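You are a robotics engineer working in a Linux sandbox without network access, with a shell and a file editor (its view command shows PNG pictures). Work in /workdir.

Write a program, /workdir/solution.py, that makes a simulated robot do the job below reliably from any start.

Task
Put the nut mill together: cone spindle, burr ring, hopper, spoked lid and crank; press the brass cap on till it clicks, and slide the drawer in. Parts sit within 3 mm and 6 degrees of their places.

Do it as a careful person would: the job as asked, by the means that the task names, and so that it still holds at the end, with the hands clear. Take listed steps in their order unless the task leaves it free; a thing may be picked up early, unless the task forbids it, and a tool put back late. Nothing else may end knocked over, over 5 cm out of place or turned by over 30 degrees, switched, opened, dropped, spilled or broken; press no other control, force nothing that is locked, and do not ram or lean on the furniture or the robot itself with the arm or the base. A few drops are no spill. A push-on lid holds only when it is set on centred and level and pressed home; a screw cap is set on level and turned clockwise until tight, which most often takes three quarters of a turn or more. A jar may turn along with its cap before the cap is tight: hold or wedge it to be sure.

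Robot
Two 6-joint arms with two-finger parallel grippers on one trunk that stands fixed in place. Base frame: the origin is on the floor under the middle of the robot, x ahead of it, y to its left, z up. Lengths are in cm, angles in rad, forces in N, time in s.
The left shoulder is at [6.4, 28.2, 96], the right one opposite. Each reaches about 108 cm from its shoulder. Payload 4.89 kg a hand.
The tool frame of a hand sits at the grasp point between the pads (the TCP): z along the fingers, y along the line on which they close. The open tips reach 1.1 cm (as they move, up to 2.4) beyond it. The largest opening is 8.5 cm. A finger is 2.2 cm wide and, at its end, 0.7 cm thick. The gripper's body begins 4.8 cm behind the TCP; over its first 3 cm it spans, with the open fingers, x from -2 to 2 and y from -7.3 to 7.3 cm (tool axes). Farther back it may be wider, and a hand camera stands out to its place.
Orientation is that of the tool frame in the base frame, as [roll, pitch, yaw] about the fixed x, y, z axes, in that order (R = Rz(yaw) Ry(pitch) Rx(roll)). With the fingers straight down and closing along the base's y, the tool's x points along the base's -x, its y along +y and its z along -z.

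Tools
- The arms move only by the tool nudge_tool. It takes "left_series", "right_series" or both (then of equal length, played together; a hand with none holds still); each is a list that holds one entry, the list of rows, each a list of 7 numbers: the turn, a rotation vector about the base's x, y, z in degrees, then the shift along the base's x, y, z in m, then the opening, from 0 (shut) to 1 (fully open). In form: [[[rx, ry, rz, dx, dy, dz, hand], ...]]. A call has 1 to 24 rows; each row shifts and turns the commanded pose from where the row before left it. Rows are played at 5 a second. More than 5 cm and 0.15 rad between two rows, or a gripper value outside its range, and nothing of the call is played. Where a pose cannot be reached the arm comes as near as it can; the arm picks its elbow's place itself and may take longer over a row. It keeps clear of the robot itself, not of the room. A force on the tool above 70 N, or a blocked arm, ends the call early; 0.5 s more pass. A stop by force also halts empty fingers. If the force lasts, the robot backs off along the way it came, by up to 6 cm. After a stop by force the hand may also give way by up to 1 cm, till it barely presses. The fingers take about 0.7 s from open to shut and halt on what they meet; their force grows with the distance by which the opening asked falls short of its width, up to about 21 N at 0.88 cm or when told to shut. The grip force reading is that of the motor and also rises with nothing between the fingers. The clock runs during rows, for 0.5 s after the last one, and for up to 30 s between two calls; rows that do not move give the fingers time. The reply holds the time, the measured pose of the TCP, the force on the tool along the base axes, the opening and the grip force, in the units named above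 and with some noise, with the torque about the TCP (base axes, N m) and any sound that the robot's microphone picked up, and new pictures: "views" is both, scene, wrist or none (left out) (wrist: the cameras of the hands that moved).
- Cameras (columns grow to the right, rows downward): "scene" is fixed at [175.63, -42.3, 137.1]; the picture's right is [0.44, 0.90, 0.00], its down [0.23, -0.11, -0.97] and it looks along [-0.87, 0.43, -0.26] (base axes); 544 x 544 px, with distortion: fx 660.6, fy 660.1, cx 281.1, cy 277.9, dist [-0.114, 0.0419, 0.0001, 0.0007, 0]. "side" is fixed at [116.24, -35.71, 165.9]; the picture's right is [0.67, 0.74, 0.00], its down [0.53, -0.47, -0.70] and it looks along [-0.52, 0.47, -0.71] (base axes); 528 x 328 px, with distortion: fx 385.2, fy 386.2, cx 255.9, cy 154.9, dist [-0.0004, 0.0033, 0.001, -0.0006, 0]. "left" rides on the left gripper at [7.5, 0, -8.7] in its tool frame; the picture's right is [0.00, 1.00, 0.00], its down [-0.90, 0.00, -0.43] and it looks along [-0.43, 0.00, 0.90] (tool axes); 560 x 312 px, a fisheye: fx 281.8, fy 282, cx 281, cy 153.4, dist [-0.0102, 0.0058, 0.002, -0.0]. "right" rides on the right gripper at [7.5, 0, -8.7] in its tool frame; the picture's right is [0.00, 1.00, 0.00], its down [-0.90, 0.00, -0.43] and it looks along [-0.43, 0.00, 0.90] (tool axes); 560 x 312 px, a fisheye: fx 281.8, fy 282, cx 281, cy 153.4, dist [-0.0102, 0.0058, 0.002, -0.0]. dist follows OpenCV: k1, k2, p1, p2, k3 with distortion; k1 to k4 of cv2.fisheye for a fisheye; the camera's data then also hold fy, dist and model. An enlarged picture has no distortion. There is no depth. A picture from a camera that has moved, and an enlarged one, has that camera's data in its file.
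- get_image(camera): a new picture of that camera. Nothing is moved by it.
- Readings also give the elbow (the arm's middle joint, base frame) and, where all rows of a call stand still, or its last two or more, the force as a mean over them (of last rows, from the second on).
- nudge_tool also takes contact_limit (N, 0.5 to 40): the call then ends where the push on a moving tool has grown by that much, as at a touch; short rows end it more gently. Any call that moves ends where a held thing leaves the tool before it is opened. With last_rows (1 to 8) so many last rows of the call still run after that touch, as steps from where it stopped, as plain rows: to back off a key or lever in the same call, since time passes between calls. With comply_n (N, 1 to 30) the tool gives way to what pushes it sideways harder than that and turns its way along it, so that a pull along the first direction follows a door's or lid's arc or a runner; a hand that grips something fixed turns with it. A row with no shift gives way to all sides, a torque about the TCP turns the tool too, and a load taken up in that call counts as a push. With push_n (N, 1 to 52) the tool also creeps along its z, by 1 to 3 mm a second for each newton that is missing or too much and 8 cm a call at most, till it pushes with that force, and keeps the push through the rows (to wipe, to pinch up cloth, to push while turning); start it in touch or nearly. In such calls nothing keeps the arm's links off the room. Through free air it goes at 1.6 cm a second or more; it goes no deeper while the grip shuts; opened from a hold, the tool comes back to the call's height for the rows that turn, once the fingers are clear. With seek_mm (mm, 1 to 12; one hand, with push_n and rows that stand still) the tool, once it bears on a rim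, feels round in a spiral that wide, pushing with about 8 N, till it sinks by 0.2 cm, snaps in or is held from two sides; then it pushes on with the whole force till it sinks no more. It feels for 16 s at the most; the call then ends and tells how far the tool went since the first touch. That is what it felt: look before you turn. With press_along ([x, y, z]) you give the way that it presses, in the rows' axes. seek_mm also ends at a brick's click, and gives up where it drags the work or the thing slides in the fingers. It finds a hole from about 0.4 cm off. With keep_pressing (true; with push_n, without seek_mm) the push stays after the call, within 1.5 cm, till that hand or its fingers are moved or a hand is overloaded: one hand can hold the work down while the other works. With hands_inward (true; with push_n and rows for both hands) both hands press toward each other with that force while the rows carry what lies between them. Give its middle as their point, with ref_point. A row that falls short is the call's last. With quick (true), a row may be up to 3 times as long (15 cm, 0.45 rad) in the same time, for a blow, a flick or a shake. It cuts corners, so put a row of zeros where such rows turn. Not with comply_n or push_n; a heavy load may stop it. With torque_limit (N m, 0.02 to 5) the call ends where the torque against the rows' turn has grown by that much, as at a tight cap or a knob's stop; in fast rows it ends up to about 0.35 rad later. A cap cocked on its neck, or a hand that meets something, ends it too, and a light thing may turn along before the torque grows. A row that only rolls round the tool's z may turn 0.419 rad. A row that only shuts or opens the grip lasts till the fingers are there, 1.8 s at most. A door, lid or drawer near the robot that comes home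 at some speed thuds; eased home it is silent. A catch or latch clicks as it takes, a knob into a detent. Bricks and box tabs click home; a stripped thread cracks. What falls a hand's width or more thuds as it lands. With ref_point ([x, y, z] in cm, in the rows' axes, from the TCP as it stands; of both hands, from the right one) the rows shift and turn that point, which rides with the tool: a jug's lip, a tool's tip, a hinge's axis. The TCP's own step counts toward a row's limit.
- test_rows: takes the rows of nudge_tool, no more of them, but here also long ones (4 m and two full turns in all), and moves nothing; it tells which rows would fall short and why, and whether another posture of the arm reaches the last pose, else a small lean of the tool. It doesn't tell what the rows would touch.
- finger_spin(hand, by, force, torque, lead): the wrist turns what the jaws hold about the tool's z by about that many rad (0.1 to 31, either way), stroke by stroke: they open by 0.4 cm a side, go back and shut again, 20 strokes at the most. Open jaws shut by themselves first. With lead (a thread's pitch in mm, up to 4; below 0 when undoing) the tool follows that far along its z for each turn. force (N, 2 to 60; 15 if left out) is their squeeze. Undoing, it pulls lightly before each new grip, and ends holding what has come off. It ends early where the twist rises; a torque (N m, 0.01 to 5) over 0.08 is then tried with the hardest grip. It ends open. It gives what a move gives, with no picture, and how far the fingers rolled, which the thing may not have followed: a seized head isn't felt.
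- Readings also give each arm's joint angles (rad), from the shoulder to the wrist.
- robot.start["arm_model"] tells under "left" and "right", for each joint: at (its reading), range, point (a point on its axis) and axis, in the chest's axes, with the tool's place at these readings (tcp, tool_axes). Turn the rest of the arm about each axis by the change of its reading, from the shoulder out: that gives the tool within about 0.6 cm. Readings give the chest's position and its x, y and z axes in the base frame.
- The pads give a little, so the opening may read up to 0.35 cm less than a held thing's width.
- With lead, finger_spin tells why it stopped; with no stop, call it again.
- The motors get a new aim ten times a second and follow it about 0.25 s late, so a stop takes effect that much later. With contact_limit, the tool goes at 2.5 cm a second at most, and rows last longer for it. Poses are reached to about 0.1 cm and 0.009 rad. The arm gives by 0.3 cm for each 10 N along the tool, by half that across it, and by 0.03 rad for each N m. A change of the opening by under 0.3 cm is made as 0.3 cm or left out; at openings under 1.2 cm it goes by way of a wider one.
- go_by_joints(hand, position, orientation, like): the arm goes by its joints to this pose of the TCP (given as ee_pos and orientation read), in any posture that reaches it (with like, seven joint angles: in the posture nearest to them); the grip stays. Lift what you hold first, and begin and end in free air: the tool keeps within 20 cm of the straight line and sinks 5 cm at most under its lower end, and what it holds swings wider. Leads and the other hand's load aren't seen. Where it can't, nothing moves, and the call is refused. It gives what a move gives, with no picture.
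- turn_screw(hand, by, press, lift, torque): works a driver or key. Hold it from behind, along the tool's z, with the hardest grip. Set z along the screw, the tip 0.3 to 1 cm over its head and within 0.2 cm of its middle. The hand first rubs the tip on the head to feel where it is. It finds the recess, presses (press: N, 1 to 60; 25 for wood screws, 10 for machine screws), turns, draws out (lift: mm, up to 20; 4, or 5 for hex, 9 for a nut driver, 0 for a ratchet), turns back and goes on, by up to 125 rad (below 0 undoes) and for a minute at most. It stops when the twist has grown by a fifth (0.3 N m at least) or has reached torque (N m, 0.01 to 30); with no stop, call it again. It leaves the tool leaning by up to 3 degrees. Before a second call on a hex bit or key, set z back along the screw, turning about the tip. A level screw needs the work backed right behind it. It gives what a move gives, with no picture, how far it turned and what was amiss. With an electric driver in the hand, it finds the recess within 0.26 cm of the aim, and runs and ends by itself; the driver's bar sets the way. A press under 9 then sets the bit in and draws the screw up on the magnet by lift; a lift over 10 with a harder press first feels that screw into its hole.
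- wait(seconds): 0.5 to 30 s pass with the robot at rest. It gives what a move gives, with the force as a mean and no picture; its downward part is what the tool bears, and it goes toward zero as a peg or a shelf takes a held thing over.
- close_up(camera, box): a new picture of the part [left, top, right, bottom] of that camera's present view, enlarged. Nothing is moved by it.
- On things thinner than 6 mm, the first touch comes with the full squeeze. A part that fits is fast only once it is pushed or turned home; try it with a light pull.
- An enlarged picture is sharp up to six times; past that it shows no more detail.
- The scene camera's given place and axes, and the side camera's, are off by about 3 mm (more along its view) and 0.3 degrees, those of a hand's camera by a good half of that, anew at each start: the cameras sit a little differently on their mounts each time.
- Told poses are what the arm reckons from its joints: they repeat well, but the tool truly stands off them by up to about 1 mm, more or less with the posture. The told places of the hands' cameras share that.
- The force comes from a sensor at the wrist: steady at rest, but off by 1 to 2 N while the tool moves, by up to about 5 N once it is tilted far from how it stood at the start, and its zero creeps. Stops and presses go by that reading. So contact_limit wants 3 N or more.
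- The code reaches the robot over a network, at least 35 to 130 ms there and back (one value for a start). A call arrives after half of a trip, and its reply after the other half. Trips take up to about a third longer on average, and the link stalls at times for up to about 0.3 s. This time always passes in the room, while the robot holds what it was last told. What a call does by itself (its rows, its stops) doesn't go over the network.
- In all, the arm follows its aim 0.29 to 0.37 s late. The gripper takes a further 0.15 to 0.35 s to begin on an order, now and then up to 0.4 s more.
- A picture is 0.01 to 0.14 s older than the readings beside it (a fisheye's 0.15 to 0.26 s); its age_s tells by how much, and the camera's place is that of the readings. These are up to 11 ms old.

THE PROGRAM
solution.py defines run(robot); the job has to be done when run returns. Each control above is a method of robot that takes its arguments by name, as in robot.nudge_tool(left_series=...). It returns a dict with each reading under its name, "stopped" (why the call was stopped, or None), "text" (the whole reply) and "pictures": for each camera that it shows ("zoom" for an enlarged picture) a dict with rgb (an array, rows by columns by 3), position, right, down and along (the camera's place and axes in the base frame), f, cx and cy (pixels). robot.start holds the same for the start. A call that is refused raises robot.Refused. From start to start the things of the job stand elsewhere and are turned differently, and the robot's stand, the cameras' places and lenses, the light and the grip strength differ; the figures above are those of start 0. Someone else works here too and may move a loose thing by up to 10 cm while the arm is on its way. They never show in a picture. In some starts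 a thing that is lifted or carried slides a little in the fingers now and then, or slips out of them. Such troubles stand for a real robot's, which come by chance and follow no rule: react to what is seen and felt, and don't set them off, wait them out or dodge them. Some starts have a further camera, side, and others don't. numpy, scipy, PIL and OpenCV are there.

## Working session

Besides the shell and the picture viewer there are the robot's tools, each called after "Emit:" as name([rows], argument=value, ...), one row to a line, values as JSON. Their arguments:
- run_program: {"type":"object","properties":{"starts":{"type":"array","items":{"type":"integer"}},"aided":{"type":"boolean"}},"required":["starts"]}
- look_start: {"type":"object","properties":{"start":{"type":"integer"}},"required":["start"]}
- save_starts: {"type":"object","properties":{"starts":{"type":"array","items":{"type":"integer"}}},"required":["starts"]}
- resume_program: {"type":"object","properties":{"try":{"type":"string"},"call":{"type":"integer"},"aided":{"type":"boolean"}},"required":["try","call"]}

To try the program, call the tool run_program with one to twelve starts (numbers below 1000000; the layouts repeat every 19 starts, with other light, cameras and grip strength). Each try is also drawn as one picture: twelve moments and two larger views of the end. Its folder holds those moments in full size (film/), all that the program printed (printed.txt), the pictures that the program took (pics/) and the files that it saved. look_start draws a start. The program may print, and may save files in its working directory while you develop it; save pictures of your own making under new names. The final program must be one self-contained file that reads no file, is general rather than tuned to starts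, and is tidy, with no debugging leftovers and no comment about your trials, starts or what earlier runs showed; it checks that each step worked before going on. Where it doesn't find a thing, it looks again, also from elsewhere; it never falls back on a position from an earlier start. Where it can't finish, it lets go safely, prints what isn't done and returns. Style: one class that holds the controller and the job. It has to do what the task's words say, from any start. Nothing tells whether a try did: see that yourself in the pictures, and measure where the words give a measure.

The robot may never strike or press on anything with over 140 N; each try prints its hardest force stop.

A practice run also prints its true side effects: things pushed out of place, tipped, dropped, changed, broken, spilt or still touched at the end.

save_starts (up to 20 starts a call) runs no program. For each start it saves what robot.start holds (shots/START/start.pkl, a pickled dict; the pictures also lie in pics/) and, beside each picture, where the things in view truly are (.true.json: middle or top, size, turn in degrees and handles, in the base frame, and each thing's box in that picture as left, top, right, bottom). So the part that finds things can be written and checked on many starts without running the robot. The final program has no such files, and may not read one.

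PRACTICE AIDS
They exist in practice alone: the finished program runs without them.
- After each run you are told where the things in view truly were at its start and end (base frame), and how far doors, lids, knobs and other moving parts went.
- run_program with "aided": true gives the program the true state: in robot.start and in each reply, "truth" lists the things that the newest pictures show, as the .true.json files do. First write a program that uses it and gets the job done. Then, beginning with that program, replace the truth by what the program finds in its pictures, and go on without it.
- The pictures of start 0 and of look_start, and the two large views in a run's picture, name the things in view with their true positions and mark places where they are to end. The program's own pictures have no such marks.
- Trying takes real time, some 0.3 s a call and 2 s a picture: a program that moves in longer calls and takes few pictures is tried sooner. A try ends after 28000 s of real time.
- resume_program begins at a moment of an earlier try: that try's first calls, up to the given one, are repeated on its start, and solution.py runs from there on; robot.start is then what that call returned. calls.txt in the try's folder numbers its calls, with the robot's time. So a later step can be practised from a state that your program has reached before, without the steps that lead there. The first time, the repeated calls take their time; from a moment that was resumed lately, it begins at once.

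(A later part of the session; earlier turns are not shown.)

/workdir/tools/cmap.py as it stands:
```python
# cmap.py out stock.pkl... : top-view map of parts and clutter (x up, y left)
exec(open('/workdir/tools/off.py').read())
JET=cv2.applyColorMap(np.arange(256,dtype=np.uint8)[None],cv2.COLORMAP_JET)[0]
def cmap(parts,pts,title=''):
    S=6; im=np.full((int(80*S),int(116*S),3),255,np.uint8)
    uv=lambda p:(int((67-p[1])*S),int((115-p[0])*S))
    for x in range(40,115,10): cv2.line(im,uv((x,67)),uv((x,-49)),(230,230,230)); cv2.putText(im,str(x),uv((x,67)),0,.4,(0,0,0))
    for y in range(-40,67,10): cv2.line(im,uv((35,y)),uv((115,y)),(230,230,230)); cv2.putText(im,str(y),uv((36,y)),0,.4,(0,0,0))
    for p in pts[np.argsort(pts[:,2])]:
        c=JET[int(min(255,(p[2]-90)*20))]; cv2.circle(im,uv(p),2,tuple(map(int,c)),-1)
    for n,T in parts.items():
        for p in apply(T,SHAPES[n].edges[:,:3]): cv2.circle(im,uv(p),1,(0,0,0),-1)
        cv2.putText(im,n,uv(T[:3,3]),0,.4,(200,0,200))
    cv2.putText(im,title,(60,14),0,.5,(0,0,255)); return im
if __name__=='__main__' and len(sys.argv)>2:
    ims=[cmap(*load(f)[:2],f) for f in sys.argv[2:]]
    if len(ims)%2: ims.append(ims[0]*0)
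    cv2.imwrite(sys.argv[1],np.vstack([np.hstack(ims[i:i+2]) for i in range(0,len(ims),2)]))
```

```bash
cd /workdir && sed -n 560,800p src/d_job.py
```

```text
            point = (pose if frame is None else frame)[:3, 3]
            motion = shift(*apply(motion, point) - point)
        self.shift_mill(motion)
        self.parts[name] = pose

    def sight_case(self):
        view = self.view_of("case")
        self.sight_mill("case", view, (0.25, 0.25, 0.1, 0, 0, 1.5))
        return view

    def find_front(self):
        """The case looks the same both ways round from above; its label tells the front."""
        eyes = [(x, y, z) for x in (-16, 16) for y in (-5, 0, 5) for z in (24, 28)]
        if not self.vantage(apply(self.parts["case"], eyes), apply(self.parts["case"], (0, 0, 6))):
            raise Setback("the front of the case is not to be seen")
        view = self.sight_case()
        self.parts["case"] = max((self.parts["case"] @ turn(z=yaw) for yaw in (0, 180)),
                                 key=lambda pose: paint_likeness(SHAPES["case"], pose, [view]))

    # ------------------------------------------------------------ handling

    def plan(self, name, grip, goals, way_in=lambda tool: [tool], later=0.0):
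        """The hand, the hold and the goal with the least risk, both here and at the goal.
        Ways that were tried before are liked less.
        way_in: gives the poses that lead to one of the tool. later: a cost for each goal."""
        pose, others = self.parts[name], self.bodies(name)
        shut = hand_balls(grip.width + 0.4)
        both = np.vstack([shut, hand_balls(grip.opening)])
        all_holds, liking = holds_on(grip, pose)

        def worst(hand, ways, balls, bodies, shunned=0):
            risks = self.risk(hand, np.concatenate(ways), balls, bodies, shunned=shunned)
            return risks.reshape(len(ways), -1).max(axis=1)

        options = [(np.inf, Plan(self.hand, grip, np.eye(4), goals[0], np.inf))]
        for hand in SIDE:
            downs = [raised(tool, 0, 2, 4.5, 7) for tool in pose @ all_holds]
            here = worst(hand, downs, both, [*others, (SHAPES[name], pose)], len(others)) + liking
            holds, here = all_holds[np.isfinite(here)], here[np.isfinite(here)]
            if not len(holds):
                continue
            ends = np.concatenate([goal @ holds for goal in goals])
            _, first, same = np.unique(np.round(ends * 50), True, True, axis=0)
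            there = worst(hand, [way_in(tool) for tool in ends[first]], shut, others)
            there += worst(hand, [way_out(tool) for tool in ends[first]], both, others)
            cost = there[same].reshape(len(goals), -1) + here + later
            swing = winding(hand, ends).reshape(cost.shape) - winding(hand, pose @ holds)
            way = (ends.reshape(*cost.shape, 4, 4) - pose @ holds) @ [0, 0, -20, 1]
            effort = cost + np.abs(swing) / 150 + np.linalg.norm(way[..., :2], axis=2) / 40
            for heading in self.tried.get((name, hand), []):
                effort += 2 * np.exp(-((winding(hand, pose @ holds) - heading) / 40) ** 2)
            i, j = np.unravel_index(effort.argmin(), cost.shape)
            options.append((effort[i, j], Plan(hand, grip, holds[j], goals[i], cost[i, j])))
        return min(options, key=lambda option: option[0])[1]

    def reach(self, name, plan):
        """Looks closely at the part and comes down around it. On the mill, it may be tipped."""
        if np.isinf(plan.cost):
            raise Setback(f"no hand can take the {name} to its place")
        self.use(plan.hand)
        heading = winding(plan.hand, self.parts[name] @ plan.hold[None])[0]
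        self.tried.setdefault((name, plan.hand), []).append(heading)
        self.set_fingers(plan.grip.opening)
        self.travel(shift(z=7) @ self.parts[name] @ plan.hold)
        tipped = (0.15, 2, 2) if name in self.mounted else (0.05, 0, 0)
        self.parts[name] = self.measure(name, self.view_of(name), (0.3, 0.3, *tipped, 3))
        for height in (3, 1.5, 0):
            self.ease(shift(z=height) @ self.parts[name] @ plan.hold)
        self.parts[name] = self.measure(name, self.view_of(name), (0.1, 0.1, *tipped, 1))
        self.ease(self.parts[name] @ plan.hold)

    def grasp(self, name, plan):
        self.reach(name, plan)
        self.grip = plan.grip
        self.set_fingers(0.0)
        if abs(self.finger_gap() - self.grip.width) > min(0.5, 0.7 * self.grip.width):
            self.set_fingers(self.grip.opening)
            raise Setback(f"the fingers missed the {name}")
        self.disturbed.add(name)
        self.held, self.taken_from, self.taken_by = name, self.parts[name], self.tool()
        self.in_hand = inverse(self.taken_by) @ self.taken_from

    def pick_up(self, name, plan):
        """A part that is on the spindle is drawn off it."""
        self.grasp(name, plan)
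        x, y, z = (inverse(self.parts["case"] @ SEATS[name].place) @ self.taken_from)[:3, 3]
        on_mill = np.hypot(x, y) < 6 and name != "drawer"
        self.move(shift(z=max(SEATS[name].clear - z, 3) if on_mill else 3) @ self.aim, 0.8)
        self.measure_load()

    def measure_load(self):
        """The part may have sunk or swung in the fingers. If it has, it is looked at again."""
        name, bite = self.held, self.tool() @ shift(z=tip_reach(self.finger_gap()) - 0.8)
        slides = [shift(z=-sunk) for sunk in (0.7, 1.5)]
        slides += [shift(z=-0.3) @ bite @ turn(y=swung) @ inverse(bite)
                   for swung in (10, -10, 20, -20, 30, -30)]
        for _ in range(3):
            self.parts[name] = before = self.tool() @ self.in_hand
            pose = self.measure(name, self.view_of(name), (0.2, 0.12, 0.2, 1, 3, 1.5), bite, slides)
            self.in_hand = inverse(self.tool()) @ pose
            if np.linalg.norm(turn_between(before, pose)) < 4:
                break

    def let_go(self):
        name, self.held = self.held, None
        self.parts[name] = self.tool() @ self.in_hand
        self.set_fingers(self.grip.opening)
        self.withdraw()

    def withdraw(self):
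        for tool in way_out(self.aim)[2:]:
            self.ease(tool)

    def insert(self, goal, out, slack=0.35):
        """Eases the load to the goal, against the direction `out`. Where it catches, it is drawn
        back, measured again and tried a little to one side. Returns whether it got there."""
        across = unit(np.cross(out, (0.1, 1, 0)))
        offsets = [radius * apply(turn(*out * angle), across)
                   for radius in (0.09, 0.18) for angle in (0, 120, 240, 60, 180, 300)]
        for offset in [0 * out, 0 * out, *offsets]:
            tool = shift(*offset) @ goal @ inverse(self.in_hand)
            self.move(shift(*out * ((self.aim - tool)[:3, 3] @ out)) @ tool, 0.2)
            self.feel(shift(*out * -0.25) @ tool)
            if (self.tool() - tool)[:3, 3] @ out < slack:
                return True
            self.move(shift(*out * 0.4) @ self.aim, 0.2)
            self.measure_load()
        return False

    def put_down(self, goal):
        """Brings the load over the goal, and lowers it until it stands on something."""
        self.travel(shift(z=3) @ goal @ inverse(self.in_hand))
        with self.noting_setbacks():
            self.measure_load()
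        if self.held:
            self.move(shift(z=2.5) @ goal @ inverse(self.in_hand), 0.5)
            self.feel(shift(z=-7) @ goal @ inverse(self.in_hand), 0.15)
            self.let_go()

    def put_back(self):
        """A load that has swung too far for the hand to follow is set down as it hangs."""
        goal, balls = self.taken_from, hand_balls(self.finger_gap())
        tools = raised(goal @ inverse(self.in_hand), 0.5, 3)
        if self.risk(self.hand, tools, balls, self.bodies(self.held)).max() > 3 * RISK_ALLOWED:
            goal = self.fallen(self.held, shift(z=10) @ self.taken_by @ self.in_hand)
        self.put_down(goal)

    def crowding(self, name, poses):
        """For each pose of the part: 0 if it has room all round, 1 if it touches something."""
        points = np.array([apply(pose, SHAPES[name].skin) for pose in poses])
        room = self.room_around(points, set(self.parts) - {name}).min(axis=1)
        return np.maximum(1 - room / 2.5, 0)

    def times_put(self, name, places, within):
        """How often the part was taken to near each of the places already."""
        before = np.reshape(self.put_at.get(name, []), (-1, 1, 3))
        return (np.linalg.norm((places - before)[..., :2], axis=2) < within).sum(axis=0)

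    def free_spots(self, name):
        """A few free places near the part, each with a cost for how hard it is to go on from it."""
        places = self.parts["case"][:3, 3] + np.vstack([compass(r, 20) for r in (13, 17, 22, 28)])
        costs = self.hazard(name, places)
        costs += np.linalg.norm(places - self.parts[name][:3, 3], axis=1) / 40
        costs += 2 * self.times_put(name, places, 9)
        seated, spots = turn(z=bearing(self.goals(name)[0][:3, 0])), []
        for _ in range(12):
            place, cost = places[costs.argmin()], costs.min()
            costs[np.linalg.norm(places - place, axis=1) < 5.5] = np.inf
            spot = shift(*place[:2], COUNTER)
            with self.supposing({name: spot @ seated}):
                spots.append((spot, cost + np.clip(self.plan_seating(name).cost - 4, 0, 10)))
        return sorted(spots, key=lambda spot: spot[1])[:5]

    def awkwardness(self, name, poses):
        """For poses in which a part lies the same way up, how hard it is to take it from there
        so that it can be turned upright."""
        grip = LYING_SPINDLE if name == "spindle" else turning_grip(name, poses[0])
        holds, liking = holds_on(grip, poses[0])
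        from_above = (poses[0] @ holds)[:, 2, 2] < -0.5
        tools = np.concatenate([pose @ holds[from_above] for pose in poses])
        balls, others = hand_balls(grip.opening), self.bodies(name)
        risks = np.min([self.risk(hand, tools, balls, others) for hand in SIDE], axis=0)
        return np.minimum((risks.reshape(len(poses), -1) + 2 * liking[from_above]).min(axis=1), 15)

    def plan_relay(self, name):
        """A plan to set a part down on a free spot: upright, or else on its side, from where it
        can be turned upright next, or else as it lies."""
        model, pose, spots = SHAPES[name], self.parts[name], self.free_spots(name)
        seats = np.array([bearing(goal[:3, 0]) for goal in self.goals(name)])
        ways = [(turn(), 0)] if name != "spindle" else []
        if lean(pose) > 30:
            as_it_lies = turn(z=-bearing(pose[:3, 2])) @ shift(*-pose[:3, 3]) @ pose
            rolls = range(0, 360, 180 if name == "ring" else 60) if lean(pose) > 135 else [0]
            ways += [(side @ turn(z=roll), 5) for side in ON_ITS_SIDE.get(name, []) for roll in rolls]
            ways.append((as_it_lies, 4 if lean(pose) < 135 else 25))
        goals, later = [], []
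        for turned, cost in ways:
            options = list(product(spots, ROUND[::2] if cost else ROUND))
            poses = [spot @ laid(model, turn(z=yaw) @ turned) for (spot, _), yaw in options]
            costs = cost + np.array([here - spots[0][1] for (_, here), _ in options])
            if cost:
                costs += self.awkwardness(name, poses)
            else:
                costs += [np.abs(wrap(yaw - seats)).min() / 45 for _, yaw in options]
            goals += poses
            later += list(costs + 20 * self.crowding(name, poses) ** 2)
        return self.plan(name, turning_grip(name, pose), goals, later=np.c_[later])

    def relay(self, name, plan):
        """Sets a part down somewhere else and checks how it lies there."""
        self.put_at.setdefault(name, []).append(plan.goal[:3, 3])
        self.pick_up(name, plan)
        self.put_down(plan.goal)
        found = self.examine(name, self.parts.get(name, plan.goal))
        if found.support < SURELY_THERE:
            raise Setback(f"the {name} did not stay where it was put")
        self.parts[name] = found.pose

    # ------------------------------------------------------------ the steps

    def next_part(self):
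        return next((name for name in SEATS if name not in self.mounted), None)

    @contextmanager
    def supposing(self, changed):
        """Lets the parts stand as `changed` says for a while, to plan ahead."""
        real, self.parts = self.parts, {**self.parts, **changed}
        try:
            yield
        finally:
            self.parts = real

    def foresee(self, changed, steps):
        """The highest risk of the steps if the parts stood as `changed` says. A step that is too
        risky is moved to the front of the list, to be tried first next time."""
        case, cost = changed.get("case", self.parts["case"]), 0.0
        for name in steps:
            earlier = list(SEATS)[len(self.mounted):list(SEATS).index(name)]
            with self.supposing({**{part: case @ SEATS[part].place for part in earlier}, **changed}):
                if "crank" in earlier and "crank" not in changed:
                    del self.parts["crank"]
```

```bash
cd /workdir && cat src/c_arm.py; cat dev/drop.py; cat /tmp/cfg.py
```

```text
# ---------------------------------------------------------------- the arm and the hand

ARM_BASE = np.array([6.0, 42.0, 96.0])
UPPER_ARM, FOREARM, WRIST_OFFSET, WRIST_LINK, HAND_LENGTH = 42.5, 39.2, 13.4, 10.0, 24.2
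FULL_OPENING = 8.5
CAMERA_TILT = 25.5
CAMERA = shift(7.5, 0, -8.8) @ turn(y=-CAMERA_TILT) @ turn(z=90)


def hand_turn(heading, tilt):
    """Fingers down with the camera toward `heading`, then swung that way by `tilt`."""
    return turn(z=heading) @ turn(y=-tilt) @ turn(x=180)


def tip_reach(opening):
    """How far the fingertips stand out beyond the TCP."""
    return np.sqrt(5.7 ** 2 - (opening / 2 - 0.47) ** 2) - 3.23


def hand_balls(opening):
    """Balls (x, y, z, radius) in the tool frame that fill out the hand."""
    w, tip = opening / 2, tip_reach(opening)
    balls = [(x, w + 0.4, tip - z, 0.45) for x in (-0.7, 0, 0.7) for z in (0.4, 1.1, 1.9, 2.7, 3.5)]
    balls += [(x, w + 0.85, tip - z, 0.65) for x in (-0.35, 0.35) for z in (1.3, 2.4, 3.5)]
    for t in np.linspace(0, 1, 5):
        inner = np.array([w + 0.8, tip - 4.6]) * (1 - t) + np.array([1.3, -7.7]) * t
        outer = np.array([w + 1.8 + 3.6 * t, tip - 4.3 - 4.2 * t])
        if opening > 4:
            outer[0] -= (w - 2) * t
        balls += [(x, *inner, 0.8) for x in (-1.2, 0, 1.2)] + [(x, *outer, 0.85) for x in (-0.6, 0.6)]
    balls += [(0, 1.9, -6.8, 2.0), (0, 4.3, -7.8, 1.5)]
    balls += [(x, -y, z, r) for x, y, z, r in balls]
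    balls += [(0, 0, -6.8, 2.0), (8.0, 0, -9.9, 1.9), (5.3, 0, -11.0, 0.9)]
    return np.array(balls + [(0, 0, -z, 4.6) for z in (12, 15, 19, 23, 27)])


def posture(hand, tools):
    """For a stack of tool poses: the room left to the arm's limits, the bearing of the arm's
    plane, and balls along its wrist and forearm. The room is below zero out of reach."""
    base = ARM_BASE * [1, SIDE[hand], 1]
    x_axis, z_axis = tools[:, :3, 0], tools[:, :3, 2]
    wrist = tools[:, :3, 3] - HAND_LENGTH * z_axis - base
    out = np.maximum(np.hypot(wrist[:, 0], wrist[:, 1]), WRIST_OFFSET)
    swing = np.arctan2(wrist[:, 1], wrist[:, 0]) + SIDE[hand] * np.arcsin(WRIST_OFFSET / out)
    ahead = np.c_[np.cos(swing), np.sin(swing), 0 * swing]
    across = np.cross(UP, ahead)
    link = unit(np.cross(z_axis, across))
    end = wrist - WRIST_LINK * link + SIDE[hand] * WRIST_OFFSET * across
    span = np.linalg.norm(end, axis=1)
    cos = (UPPER_ARM ** 2 + span ** 2 - FOREARM ** 2) / (2 * UPPER_ARM * span)
    rise = np.arctan2(end[:, 2], (end * ahead).sum(axis=1)) + np.arccos(np.clip(cos, -1, 1))
    elbow = UPPER_ARM * (np.cos(rise)[:, None] * ahead + np.sin(rise)[:, None] * UP)
    roll = np.degrees(np.arccos(np.clip(-(x_axis * link).sum(axis=1), -1, 1)))
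    room = np.min([UPPER_ARM + FOREARM - 0.8 - span, span - 24, (171 - roll) / 3,
                   (0.85 - np.abs((z_axis * across).sum(axis=1))) * 40], axis=0)
    joint = wrist - WRIST_LINK * link
    centres = [wrist - link * t for t in (5, 10, 12)] + [(joint + end) / 2, end]
    centres += [end + (elbow - end) * t for t in (0.15, 0.3, 0.5)]
    centres = np.stack(centres, axis=1) + base
    return room, np.degrees(swing), np.concatenate([centres, 0 * centres[..., :1] + 5.2], axis=2)


def carried(tools, balls):
    """The balls' places for a stack of tool poses."""
    centres = balls[:, :3] @ tools[:, :3, :3].transpose(0, 2, 1) + tools[:, None, :3, 3]
    return np.concatenate([centres, 0 * centres[..., :1] + balls[:, 3:]], axis=2)


def winding(hand, tools):
    """The hand's heading, counted on through the range that the wrist can turn."""
    middle = posture(hand, tools)[1] + 180
    return middle + wrap(bearing(tools[:, :3, 1].T) + 90 - middle)


def between(hand, start, end, fractions):
    """Tool poses along a straight move that turns the way round that the wrist can go."""
    ends = np.array([start, end])
    heading = winding(hand, ends)
    first, last = (turn(z=-h) @ pose for h, pose in zip(heading, ends))
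    t = np.array(fractions)[:, None]
    swings = Rotation.from_rotvec((heading[0] + t * (heading[1] - heading[0])) * UP, degrees=True)
    tilts = Rotation.from_rotvec(t * turn_between(first, last), degrees=True)
    tools = np.tile(start, (len(t), 1, 1))
    tools[:, :3, :3] = (swings * tilts).as_matrix() @ first[:3, :3]
    tools[:, :3, 3] += t * (end - start)[:3, 3]
    return tools


def straight(hand, start, end, step=3.0, angle=7.0):
    """The poses of a straight move in steps of at most the given size, without the start."""
    turns = Rotation.from_matrix(between(hand, start, end, np.linspace(0, 1, 9))[:, :3, :3])
    swept = 8 * np.degrees((turns[1:] * turns[:-1].inv()).magnitude().max())
    count = int(max(np.linalg.norm(end[:3, 3] - start[:3, 3]) / step, swept / angle)) + 1
    return between(hand, start, end, np.arange(1, count + 1) / count)


def raised(pose, *heights):
    return np.array([shift(z=height) @ pose for height in heights])


def way_out(tool):
    """The poses by which the hand leaves a part: back along its fingers, then up."""
    back = tool @ shift(z=-4)
    return [tool, tool @ shift(z=-2), back, shift(z=7 - (back - tool)[2, 3]) @ back]


def cheapest_way(stops, rates, true_cost):
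    """The legs of a cheap way from the first of the stops to the second. A leg's cost is guessed
    from the rates per length at its ends and middle, and worked out once it looks worth taking."""
    fit_ones = np.r_[0, 1, 2 + np.argsort(rates[2:])[:300]]
    places, ends = stops[fit_ones], rates[fit_ones]
    middles = rates[cKDTree(stops).query((places[:, None] + places) / 2)[1]]
    lengths = np.linalg.norm(places[:, None] - places, axis=2) + 1
    costs = lengths * (ends[:, None] + middles + ends) / 3
    known = np.zeros(costs.shape, bool)
    while True:
        before, way = dijkstra(costs, indices=0, return_predecessors=True)[1], [1]
        while way[0] > 0:
            way.insert(0, before[way[0]])
        fresh = [leg for leg in zip(way, way[1:]) if not known[leg]]
        if not fresh:
            return list(zip(fit_ones[way], fit_ones[way[1:]]))
        for i, j in fresh:
            costs[i, j], known[i, j] = true_cost(fit_ones[i], fit_ones[j]) + 1, True
        costs[~known] *= 1.005

# induced drops: the fingers open during a carry
import random
_travel=Traced.travel
def dtravel(s,goal):
    if not hasattr(s,'rng'):
        s.rng=random.Random(int(abs(s.robot.start['left_ee_pos'][0]*1000))+DROPSEED); s.todrop=set(s.rng.sample(DROPS,min(len(DROPS),NDROPS)))
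    if s.held in s.todrop:
        s.todrop.discard(s.held); r=s.route(goal)
        mill=s.parts['case'][:2,3]; far=[i for i in range(len(r)) if np.linalg.norm(apply(r[i]@s.in_hand,middle_of(SHAPES[s.held]))[:2]-mill)>DROPFAR]
        i=s.rng.choice(far) if far else 0
        s.play([*r[:i+1],r[i]])
        if DROPTILT and s.rng.random()<0.7:
            c=shift(*apply(s.aim@s.in_hand,middle_of(SHAPES[s.held])))
            s.move(shift(z=2)@c@turn(*s.aim[:3,1]*DROPTILT*s.rng.choice((-1,1)))@inverse(c)@s.aim)
        n,s.held=s.held,None; s.set_fingers(s.finger_gap()+1.2); s.held=n; s.set_fingers(0.0)
    _travel(s,goal)
Traced.travel=dtravel
SETBACKS_ALLOWED=6
DROPS=['ring','hopper','cap','crank','lid','drawer']; NDROPS=2; DROPSEED=1; DROPFAR=10; DROPTILT=35
```

```bash
cd /workdir && cat src/b_vision.py
```

```text
# ---------------------------------------------------------------- measuring a part in pictures

# light: log of the colours. edges: per pixel, the edge's strength (0 to 1) times the cosine and
# sine of twice its normal's angle. faint: the slope of an edge that is half lost in the grain.
Features = namedtuple("Features", "light edges faint")
Fit = namedtuple("Fit", "pose support")


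class View:
    """A picture, its camera's pose (x right, y down, z ahead) and the hand's balls before it."""

    def __init__(self, picture, camera, balls):
        self.rgb, self.focal = picture["rgb"], picture["f"]
        self.camera, self.centre = camera, np.array([picture["cx"], picture["cy"]])
        self.balls = balls[apply(inverse(camera), balls[:, :3])[:, 2] > balls[:, 3]]


def by_support(found):
    """A key that sorts the best fit first."""
    return -found.support


def nearest(views, pose):
    return sorted(views, key=lambda view: np.linalg.norm((view.camera - pose)[:3, 3]))[:5]


@lru_cache(maxsize=5)
def features(view):
    light = cv2.GaussianBlur(np.log(view.rgb.astype(np.float32) + 20), (0, 0), 1.1)
    gx, gy = (cv2.Sobel(light, cv2.CV_32F, *order, scale=1 / 8) for order in ((1, 0), (0, 1)))
    doubled = np.dstack([(gx * gx - gy * gy).mean(axis=2), (2 * gx * gy).mean(axis=2)])
    power = np.linalg.norm(doubled, axis=2, keepdims=True)
    faint = max(2.5 * np.sqrt(np.median(power)), 0.006)
    return Features(light, np.float32(doubled / (power + faint ** 2)), faint)


def project(view, points):
    local = apply(inverse(view.camera), points)
    return view.centre + view.focal * local[..., :2] / np.maximum(local[..., 2:], 0.1)


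def in_frame(view, pixels):
    return ((pixels > 4) & (pixels < np.array(view.rgb.shape[1::-1]) - 5)).all(axis=-1)


def sample(image, pixels, border=cv2.BORDER_CONSTANT):
    image, pixels = np.asarray(image, np.float32), np.asarray(pixels, np.float32)
    return cv2.remap(image, pixels, None, cv2.INTER_LINEAR, borderMode=border)


def chroma(light):
    return np.diff(light, axis=-1)


def colour_likeness(found, wanted):
    return np.exp(-((found - wanted) ** 2).sum(axis=-1) / (2 * 0.16 ** 2))


def moved(frame, change):
    """The motion for a shift and a turn along the frame's axes."""
    return frame @ shift(*change[:3]) @ turn(*change[3:]) @ inverse(frame)


def sight(view, edges, pose, frame):
    """Pixels and normals of edge samples, and how far each way of moving shifts them across."""
    points, tangents = apply(pose, edges[:, :3]), edges[:, 3:] @ pose[:3, :3].T
    pixels = project(view, points)
    normals = unit(project(view, points + 0.01 * tangents) - pixels) @ [[0, 1], [-1, 0]]
    slopes = [((project(view, apply(moved(frame, 0.01 * way), points)) - pixels) * normals).sum(1)
              for way in np.eye(6)]
    return pixels, normals, np.transpose(slopes) / 0.01


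def samples_in_view(model, pose, view, bodies):
    edges = seen_edges(model, pose, view.camera[:3, 3], bodies, view.balls)
    points = apply(pose, edges[:, :3])
    end_on = np.abs((unit(points - view.camera[:3, 3]) * (edges[:, 3:] @ pose[:3, :3].T)).sum(1))
    return edges[in_frame(view, project(view, points)) & (end_on < 0.97)]


def best_on_grid(pose, frame, reach, view, edges):
    """Tries a grid of changes up to `reach`. Returns the best one and the reach left after it."""
    _, normals, slopes = sight(view, edges, pose, frame)
    rate = np.percentile(np.abs(slopes), 95, axis=0) + 1e-6
    step = 2.0
    while np.prod(2 * np.round(rate * reach / step) + 1) > 9000:
        step *= 1.1
    counts = np.round(rate * reach / step).astype(int)
    axes = [np.arange(-n, n + 1) * step / r for n, r in zip(counts, rate)]
    changes = np.stack(np.meshgrid(*axes), axis=-1).reshape(-1, 6)
    turns = Rotation.from_rotvec(changes[:, 3:], degrees=True).as_matrix().transpose(0, 2, 1)
    local = inverse(frame) @ pose
    points = apply(local, edges[:, :3]) @ turns + changes[:, None, :3]
    pixels = project(view, apply(frame, points))
    ahead = project(view, apply(frame, points + 0.01 * edges[:, 3:] @ local[:3, :3].T @ turns))
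    tx, ty = np.moveaxis(unit(ahead - pixels), -1, 0)
    field = sample(cv2.GaussianBlur(features(view).edges, (0, 0), 0.45 * step), pixels)
    score = (field[..., 0] * (ty * ty - tx * tx) - field[..., 1] * 2 * tx * ty).mean(axis=1)
    score *= 1 - 0.1 * ((changes / (reach + 1e-6)) ** 2).sum(axis=1)
    return changes[score.argmax()], np.minimum(reach, 1.3 * step / rate)


def nearest_edges(view, pixels, normals, window):
    """For each sample, the offset of the likeliest edge along its normal, and its weight."""
    light, _, faint = features(view)
    across = np.arange(-int(2.5 * window) - 2, int(2.5 * window) + 3)
    tangents = normals @ [[0, 1], [-1, 0]]
    middle = pixels[:, None] + normals[:, None] * across[:, None]
    profile = np.mean([sample(light, middle + tangents[:, None] * t, cv2.BORDER_REPLICATE)
                       for t in (-2, 0, 2)], axis=0)
    slope = np.sqrt((np.gradient(profile, axis=1) ** 2).mean(axis=2))
    before, here, after = slope[:, :-2], slope[:, 1:-1], slope[:, 2:]
    offsets = across[1:-1] + 0.5 * (after - before) / np.maximum(2 * here - before - after, 1e-6)
    weights = (here >= before) & (here > after)
    weights = weights * here ** 2 / (here ** 2 + faint ** 2)
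    weights *= np.exp(-0.5 * (offsets / window) ** 2)
    pick = np.arange(len(pixels)), (weights * here ** 0.3).argmax(axis=1)
    return np.clip(offsets[pick], across[0], across[-1]), weights[pick]


def refine(model, pose, views, spread, frame, bodies, change):
    """Draws the model onto the nearest edges, beginning with that change of its pose."""
    for slack in (3, 3, 2, 2, 1.4, 1.4, 1, 1, 1):
        now, about = moved(frame, change) @ pose, shift(*(frame[:3, :3] @ change[:3])) @ frame
        if slack in (3, 1.4):
            seen = [(view, samples_in_view(model, now, view, bodies)) for view in views]
            seen = [(view, edges) for view, edges in seen if len(edges) >= 12]
        if not seen:
            return Fit(pose, 0.0)
        normal, wish, found = np.diag(spread ** -2), -change / spread ** 2, []
        for view, edges in seen:
            pixels, normals, slopes = sight(view, edges, now, about)
            per_cm = np.median(np.linalg.norm(slopes[:, :3], axis=1))
            window = max(1.3, 0.025 * per_cm)
            offsets, weights = nearest_edges(view, pixels, normals, slack * window)
            found.append(weights)
            weighted = slopes.T * weights * min(1, 60 / len(edges)) / window ** 2
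            normal, wish = normal + weighted @ slopes, wish + weighted @ offsets
        change = change + np.linalg.solve(normal, wish)
    return Fit(moved(frame, change) @ pose, float(np.minimum(np.concatenate(found) / 0.6, 1).mean()))


def fit(model, pose, views, spread, frame=None, bodies=()):
    """Fits a part's pose to the edges in the views.

    spread: how far off the given pose may well be along and about the axes of `frame`, which is
    the part's own if left out. bodies: what else may hide it. The support is the share of the
    model's edges that is found in the pictures. A pose far off has to have clearly more of it.
    """
    frame = pose if frame is None else frame
    spread = np.array(spread, float) + 1e-4
    change, reach = np.zeros(6), 2.5 * spread
    near = refine(model, pose, views, spread, frame, bodies, change)
    for _ in range(2):
        now = moved(frame, change) @ pose
        edges = samples_in_view(model, now, views[0], bodies)
        if len(edges) < 12:
            return near
        step, reach = best_on_grid(now, shift(*(frame[:3, :3] @ change[:3])) @ frame, reach,
                                   views[0], edges[::1 + len(edges) // 150])
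        change += step
    far = refine(model, pose, views, spread, frame, bodies, change)
    return far if far.support > near.support + 0.03 else near


def paint_likeness(model, pose, views, bodies=()):
    """How well the part's colours agree with the views, from 0 to 1; None if none is seen."""
    points, found = apply(pose, model.paint[:, :3]), []
    for view in views:
        pixels = project(view, points)
        seen = in_frame(view, pixels)
        seen &= unhidden(points, view.camera[:3, 3], [(model, pose), *bodies], view.balls)
        colours = chroma(sample(features(view).light, pixels[None])[0])
        found += list(colour_likeness(colours, model.paint[:, 3:])[seen])
    return float(np.mean(found)) if found else None


# ---------------------------------------------------------------- finding things on the counter

CELL = 0.2
AREA = Box(np.array([36.0, -48.0]), np.array([114.0, 66.0]))
CELLS = tuple(np.round((AREA.high - AREA.low) / CELL).astype(int))
Layer = namedtuple("Layer", "edges colours counts")


def flatten(view, bodies):
    """A view from above at half its size, ready to be fused: its edges with their angles in the
    base frame, its colours, and where neither the hand nor one of the bodies is in the way."""
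    light, edges, _ = features(view)
    free = np.ones(light.shape[:2], np.float32)
    depths = apply(inverse(view.camera), view.balls[:, :3])[:, 2]
    for pixel, radius, depth in zip(project(view, view.balls[:, :3]), view.balls[:, 3], depths):
        cv2.circle(free, pixel.astype(int), int(1.15 * view.focal * radius / depth + 4), 0, -1)
    for model, pose in bodies:
        corners = np.stack(np.meshgrid(*zip(*model.bounds)), axis=-1).reshape(-1, 3)
        hull = cv2.convexHull(project(view, apply(pose, corners)).astype(np.int32))
        cv2.fillConvexPoly(free, hull, 0)
    angle = 2 * np.radians(bearing(view.camera[:3, 0]))
    to_base = np.float32([[np.cos(angle), np.sin(angle)], [np.sin(angle), -np.cos(angle)]])
    edges = cv2.GaussianBlur(edges, (0, 0), 0.7) @ to_base
    image, free = np.dstack([edges, chroma(light)])[::2, ::2], free[::2, ::2].copy()
    return view, image * free[..., None], free


def cell_grid(height):
    """Maps a cell's (column, row, 1) to its place. Below the counter, the cells grow with depth."""
    scale = max(1, 1 - height / 40)
    x, y = (AREA.low + AREA.high + scale * (AREA.low - AREA.high)) / 2
    return np.array([[scale * CELL, 0, x], [0, scale * CELL, y], [0, 0, COUNTER + height], [0, 0, 1]])


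def fuser(flat_views):
    """Gives a function that lays the views over each other at a height above the counter.
    Edges add up only at their true height."""
    @lru_cache(maxsize=None)
    def layer(height):
        sums, counts = np.zeros((*CELLS[::-1], 4), np.float32), np.zeros(CELLS[::-1], np.float32)
        for view, image, free in flat_views:
            lens = np.c_[view.focal * np.eye(3)[:, :2], [*view.centre, 2]]
            warp = lens @ inverse(view.camera)[:3] @ cell_grid(height)
            for source, total in ((image, sums), (free, counts)):
                total += cv2.warpPerspective(source, warp, CELLS,
                                             flags=cv2.INTER_LINEAR | cv2.WARP_INVERSE_MAP)
        return Layer(np.float16(sums[..., :2] / (counts[..., None] + 0.3)),
                     np.float16(sums[..., 2:] / (counts[..., None] + 1e-3)), np.float16(counts))
    return layer


def search(layer, model, rest, yaws, count=5, near=None):
    """The likeliest poses of a part that lies as `rest` but for its place and yaw.
    near: a pose around which it is more likely."""
    overhead = 500 * UP
    edges = seen_edges(model, rest, overhead)
    edges = edges[np.abs(edges[:, 3:] @ rest[2, :3]) < 0.7]
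    paint = model.paint[unhidden(apply(rest, model.paint[:, :3]), overhead, [(model, rest)])]
    edges, paint = edges[::1 + len(edges) // 110], paint[::1 + len(paint) // 24]
    (columns, rows), pad = CELLS, 75

    @lru_cache(maxsize=None)
    def edge_map(height, way):
        doubled = -np.float32([np.cos(way * np.pi / 6), np.sin(way * np.pi / 6)])
        return np.pad(np.int8(np.round(100 * np.float32(layer(height).edges) @ doubled)), pad)

    @lru_cache(maxsize=None)
    def colour_map(height, wanted):
        return np.pad(np.int8(100 * colour_likeness(layer(height).colours, np.float32(wanted))), pad)

    def response(kind, point, key):
        j, i = pad + np.round(point[:2] / CELL).astype(int)
        return kind(round(2 * point[2]) / 2, key)[i:i + rows, j:j + columns]

    best, best_yaw = np.full((rows, columns), -1.0), np.zeros((rows, columns))
    for yaw in yaws:
        pose = turn(z=yaw) @ rest
        form, colour = np.zeros((2, rows, columns), np.int16)
        for point, tangent in zip(apply(pose, edges[:, :3]), edges[:, 3:] @ pose[:3, :3].T):
            form += response(edge_map, point, round(bearing(tangent) / 15) % 12)
        for point, wanted in zip(apply(pose, paint[:, :3]), paint[:, 3:]):
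            colour += response(colour_map, point, tuple(wanted))
        score = form / len(edges) * (20 + 0.8 * colour / len(paint))
        best_yaw[score > best] = yaw
        best = np.maximum(best, score)
    if near is not None:
        places = AREA.low + CELL * np.dstack(np.meshgrid(range(columns), range(rows)))
        best *= 1 + np.exp(-(np.linalg.norm(places - near[:2, 3], axis=2) / 15) ** 2)
    found = []
    for _ in range(count):
        i, j = np.unravel_index(best.argmax(), best.shape)
        place = AREA.low + CELL * np.array([j, i])
        found.append(shift(*place, COUNTER) @ turn(z=best_yaw[i, j]) @ rest)
        cv2.circle(best, (int(j), int(i)), int(2.5 / CELL), -1, -1)
    return found


def raised_points(flat_views, layer):
    """Points of whatever stands on the counter: edges on whose height several views agree."""
    heights = np.r_[-90, -60, -40, -25, -15, -8, -3, np.arange(0, 13, 0.5)]
    voxels = []
    for view, image, _ in flat_views:
        v, u = np.nonzero(np.linalg.norm(image[..., :2], axis=2) > 0.3)
        if not 0 < len(u) < 32000:
            continue
        own = image[v, u, :2]
        rays = np.c_[2 * np.c_[u, v] - view.centre, u * 0 + view.focal] @ view.camera[:3, :3].T
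        eye, scores, points = view.camera[:3, 3], [], []
        for height in heights:
            points.append(eye + rays * ((COUNTER + height - eye[2]) / rays[:, 2:]))
            grid = cell_grid(height)
            cells = ((points[-1][:, :2] - grid[:2, 2]) / grid[0, 0])[None]
            count = sample(layer(height).counts, cells)[0]
            others = sample(layer(height).edges, cells)[0] * (count[:, None] + 0.3) - own
            scores.append((others * unit(own)).sum(axis=1) / (count + 0.5) * (count > 1.5))
        scores = np.array(scores)
        level = (scores - 0.006 * np.maximum(heights, 0)[:, None]).argmax(axis=0)
        pick = level, np.arange(len(u))
        apart = np.abs(heights[:, None] - heights[level]) > 2
        sure = (heights[level] >= 1) & (scores[pick] > 0.2)
        sure &= scores[pick] > 1.35 * (scores * apart).max(axis=0)
        voxels.append(np.unique(np.round(np.array(points)[pick][sure] / 0.5), axis=0) * 0.5)
    voxels, votes = np.unique(np.vstack(voxels), axis=0, return_counts=True)
    return voxels[votes >= 3]


def solid_things(points):
    """Drops specks and lone straight lines, which shadows, glints and the floor give rise to."""
    tree = cKDTree(points)
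    count, labels = connected_components(tree.sparse_distance_matrix(tree, 1.3), directed=False)
    groups = [points[labels == label] for label in range(count)]
    return np.vstack([points[:0]] + [group for group in groups if len(group) >= 20
                                     and np.linalg.eigvalsh(np.cov(group[:, :2].T))[0] > 0.5 ** 2])
```

```bash
cd /workdir && for n in 2 7 13; do echo "== $n"; grep -E "EXAM|Setback|SLIP|PLAN" runs/037_start$n/log.txt | cut -c1-200 | tail -22; ls runs/037_start$n | grep -E "exam|stock" | tr '\n' ' '; done; cat tools/ex.py; cat tools/all.py
```

```text
== 2
!SLIP lid at [ 77.78  -1.75 111.82] yaw 41.1 lean 34.8 case [76.15  7.9 ] heard 
Setback: the lid slipped out of the fingers.
EXAM 2 lid guess [78.36 -5.85 90.02] yaw 64.6 lean 0.3 -> 0.92 [78.31 -5.87 90.  ] yaw 63.8 lean 0.1
PLAN lid t661 left head 49->46 tilt 25->25 cost 1.2 goal [ 76.23   7.89 103.25] yaw 61.5 lean 0.0
PLAN crank t779 left head -29->257 tilt 12->12 cost 4.0 goal [ 76.26   8.04 106.16] yaw 107.4 lean 0.0
!SLIP crank at [78.28 25.24 97.42] yaw 148.7 lean 34.8 case [76.21  8.04] heard 
Setback: the crank slipped out of the fingers.
EXAM 3 crank guess [74.35 24.68 91.22] yaw -0.0 lean 81.8 -> 0.45 [74.75 25.06 91.47] yaw -0.9 lean 98.3
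EXAM 4 crank guess [68.96 36.98 90.09] yaw -79.8 lean 1.9 -> 0.36 [68.9  37.28 90.22] yaw -71.6 lean 6.7
EXAM 5 crank guess [75.67 23.21 91.49] yaw -175.3 lean 76.4 -> 0.31 [75.34 23.3  91.57] yaw -171.2 lean 86.5
EXAM 6 crank guess [ 76.27   7.92 105.91] yaw -163.6 lean 3.9 -> 0.18 [70.56  5.32 91.46] yaw 15.2 lean 75.2
Setback: the crank is not to be seen.
EXAM 7 crank guess [69.37 37.17 91.19] yaw -58.3 lean 77.9 -> 0.42 [68.99 37.12 90.15] yaw -75.5 lean 1.7
EXAM 8 crank guess [74.34 24.68 91.28] yaw -0.0 lean 81.0 -> 0.40 [74.35 24.56 91.15] yaw 2.0 lean 91.2
EXAM 9 crank guess [76.01 23.28 91.59] yaw -174.7 lean 75.2 -> 0.48 [76.56 23.57 91.41] yaw -179.7 lean 79.0
EXAM 10 crank guess [70.98 22.64 91.52] yaw 11.6 lean 75.0 -> 0.50 [70.39 23.48 91.05] yaw 4.0 lean 71.2
Setback: the crank is not to be seen.
EXAM 11 crank guess [74.32 24.66 90.97] yaw 0.5 lean 82.8 -> 0.37 [74.4  24.75 90.69] yaw 0.1 lean 83.8
EXAM 12 crank guess [75.61 23.23 91.54] yaw -175.6 lean 77.5 -> 0.48 [75.65 23.26 91.9 ] yaw -176.3 lean 81.2
EXAM 13 crank guess [70.96 22.62 91.28] yaw 12.1 lean 71.9 -> 0.42 [69.21 22.76 91.09] yaw 9.7 lean 69.3
EXAM 14 crank guess [ 76.21   7.94 105.87] yaw -162.8 lean 3.7 -> 0.48 [76.52 11.16 91.56] yaw -141.8 lean 74.9
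Setback: the crank is not to be seen.
exam1.pkl exam10.pkl exam11.pkl exam12.pkl exam13.pkl exam14.pkl exam2.pkl exam3.pkl exam4.pkl exam5.pkl exam6.pkl exam7.pkl exam8.pkl exam9.pkl stock1.pkl stock2.pkl stock3.pkl stock4.pkl stock5.pkl stock6.pkl == 7
!SLIP ring at [67.44  5.76 99.06] yaw 9.5 lean 0.3 case [78.82 14.4 ] heard 
Setback: the ring slipped out of the fingers.
EXAM 1 ring guess [67.47  5.6  90.01] yaw 9.5 lean 1.5 -> 0.91 [67.44  5.72 89.98] yaw 9.4 lean 0.2
PLAN ring t344 left head 69->57 tilt 35->35 cost 2.0 goal [78.93 14.4  97.42] yaw -3.2 lean 0.0
PLAN hopper t428 left head 240->237 tilt 0->-0 cost 2.4 goal [78.9  14.59 98.54] yaw -3.1 lean 0.0
PLAN lid t501 left head -65->-63 tilt 25->25 cost 1.2 goal [ 78.87  14.38 103.25] yaw 12.1 lean 0.0
PLAN crank t583 left head -58->-62 tilt 35->35 cost 3.1 goal [ 78.89  14.37 106.13] yaw -91.6 lean 0.0
PLAN cap t634 left head -90->267 tilt 25->25 cost 2.8 goal [ 78.93  14.37 107.57] yaw -3.2 lean 0.0
!SLIP cap at [71.99 26.05 99.11] yaw -1.9 lean 0.2 case [78.89 14.37] heard 
Setback: the cap slipped out of the fingers.
EXAM 2 cap guess [79.67 24.42 91.66] yaw -179.3 lean 173.4 -> 0.73 [78.94 24.86 90.98] yaw -34.8 lean 85.0
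PLAN cap t770 left head 146->180 tilt -85->0 cost inf goal [72.45  3.13 90.  ] yaw 0.0 lean 0.0
Setback: no hand can take the cap to its place.
EXAM 3 cap guess [79.68 24.43 91.62] yaw -179.4 lean 174.8 -> 0.73 [78.93 24.88 91.02] yaw -21.3 lean 85.4
PLAN cap t909 left head 147->180 tilt -85->0 cost inf goal [70.47 29.11 90.  ] yaw 0.0 lean 0.0
Setback: no hand can take the cap to its place.
EXAM 4 cap guess [79.   24.82 91.08] yaw -23.8 lean 84.1 -> 0.73 [78.94 24.87 91.  ] yaw -44.9 lean 84.8
PLAN cap t1048 left head 146->180 tilt -85->0 cost inf goal [67.95 -4.67 90.  ] yaw 0.0 lean 0.0
Setback: no hand can take the cap to its place.
EXAM 5 cap guess [79.7  24.4  91.62] yaw -179.7 lean 174.9 -> 0.73 [78.95 24.88 90.98] yaw -29.7 lean 85.6
PLAN cap t1188 left head 146->180 tilt -86->0 cost inf goal [62.97  8.55 90.  ] yaw 0.0 lean 0.0
Setback: no hand can take the cap to its place.
exam1.pkl exam2.pkl exam3.pkl exam4.pkl exam5.pkl stock1.pkl stock2.pkl stock3.pkl stock4.pkl stock5.pkl stock6.pkl == 13
EXAM 1 ring guess [70.26  4.9  92.32] yaw -94.5 lean 88.8 -> 0.36 [70.01  5.02 92.22] yaw -92.1 lean 84.9
EXAM 2 ring guess [57.26  4.86 92.37] yaw 84.9 lean 88.1 -> 0.53 [56.71  4.53 92.57] yaw 61.0 lean 67.0
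EXAM 3 ring guess [ 61.18 -11.73  89.36] yaw 75.3 lean 3.1 -> 0.47 [ 61.26 -11.76  89.01] yaw 72.4 lean 3.7
EXAM 4 ring guess [63.88  4.67 97.24] yaw 176.6 lean 3.4 -> 0.00 [63.87  4.57 97.19] yaw 177.7 lean 4.3
Setback: the ring is not to be seen.
EXAM 5 ring guess [57.25  3.75 92.39] yaw -89.4 lean 87.5 -> 0.70 [57.16  3.71 91.96] yaw -78.1 lean 74.9
PLAN ring t591 right head 163->180 tilt -43->0 cost inf goal [61.56 17.54 90.  ] yaw 0.0 lean 0.0
Setback: no hand can take the ring to its place.
EXAM 6 ring guess [63.86  4.66 97.38] yaw 176.5 lean 2.9 -> 0.00 [63.76  4.77 97.35] yaw 176.7 lean 8.9
EXAM 7 ring guess [57.15  5.34 92.38] yaw -80.7 lean 81.9 -> 0.71 [57.13  5.33 92.06] yaw -75.6 lean 74.9
PLAN ring t762 right head 165->180 tilt -48->0 cost inf goal [50.77 -6.2  90.  ] yaw 0.0 lean 0.0
Setback: no hand can take the ring to its place.
EXAM 8 ring guess [57.27  4.76 92.34] yaw 83.7 lean 87.6 -> 0.51 [56.78  4.45 92.33] yaw 60.5 lean 65.5
EXAM 9 ring guess [50.93  1.5  89.95] yaw 73.1 lean 4.8 -> 0.30 [50.83  4.16 92.5 ] yaw -172.3 lean 90.6
EXAM 10 ring guess [63.87  4.6  97.27] yaw 176.6 lean 3.2 -> 0.00 [63.98  4.81 96.5 ] yaw 178.6 lean 5.6
EXAM 11 ring guess [ 65.3  -27.15  92.41] yaw 105.7 lean 3.8 -> 0.00 [ 64.64 -26.56  92.45] yaw -38.4 lean 89.7
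Setback: the ring is not to be seen.
EXAM 12 ring guess [57.19  3.96 92.42] yaw 81.2 lean 86.4 -> 0.57 [57.05  4.   91.96] yaw 75.7 lean 77.9
EXAM 13 ring guess [63.87  4.71 97.28] yaw 176.6 lean 1.9 -> 0.00 [64.    4.9  96.55] yaw 177.5 lean 8.1
EXAM 14 ring guess [50.82  1.44 90.05] yaw 45.9 lean 2.1 -> 0.29 [51.3   1.62 90.11] yaw 41.7 lean 13.2
EXAM 15 ring guess [ 65.11 -27.19  92.31] yaw 107.3 lean 5.1 -> 0.28 [ 63.7  -26.86  92.45] yaw -22.1 lean 90.4
Setback: the ring is not to be seen.
exam1.pkl exam10.pkl exam11.pkl exam12.pkl exam13.pkl exam14.pkl exam15.pkl exam2.pkl exam3.pkl exam4.pkl exam5.pkl exam6.pkl exam7.pkl exam8.pkl exam9.pkl stock1.pkl stock2.pkl stock3.pkl stock4.pkl stock5.pkl stock6.pkl # ex.py out exam.pkl...
exec(open('/workdir/tools/all.py').read())
ims=[]
for f in sys.argv[2:]:
    d=load(f); vs=unpack(d['views'])
    for v in vs:
        im=overlay(v,[(SHAPES[d['name']],d['out'])],bodies=[(SHAPES[k],p) for k,p in d['parts'].items()]); cv2.putText(im,'%s %.2f'%(f[-22:],d['support']),(5,25),0,.7,(0,0,255),2); ims.append(im)
    ims+=[ims[-1]*0]*(3-len(vs))
tile(ims,3 if len(ims)<7 else 6,sys.argv[1],0.8 if len(ims)<7 else 0.5)
# everything for offline work: exec this
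exec(open('/workdir/tools/cmap.py').read().split("if __name__")[0])
def unpack(vs): return [View(dict(rgb=cv2.imdecode(v['jpg'],1),f=v['focal'],cx=v['centre'][0],cy=v['centre'][1]),v['camera'],v['balls']) for v in vs]
def views_of(f): return unpack(load(f))
```

```bash
cd /workdir && timeout 200 python3 tools/ex.py /tmp/a.png runs/037_start2/exam3.pkl runs/037_start2/exam4.pkl runs/037_start7/exam4.pkl runs/037_start13/exam5.pkl; ls runs/037_start2 | head -30
```

```text
calls.txt
exam1.pkl
exam10.pkl
exam11.pkl
exam12.pkl
exam13.pkl
exam14.pkl
exam2.pkl
exam3.pkl
exam4.pkl
exam5.pkl
exam6.pkl
exam7.pkl
exam8.pkl
exam9.pkl
film
film.png
fit001.pkl
fit002.pkl
fit003.pkl
fit004.pkl
fit005.pkl
fit006.pkl
fit007.pkl
fit008.pkl
fit009.pkl
fit010.pkl
fit011.pkl
fit012.pkl
fit013.pkl
```

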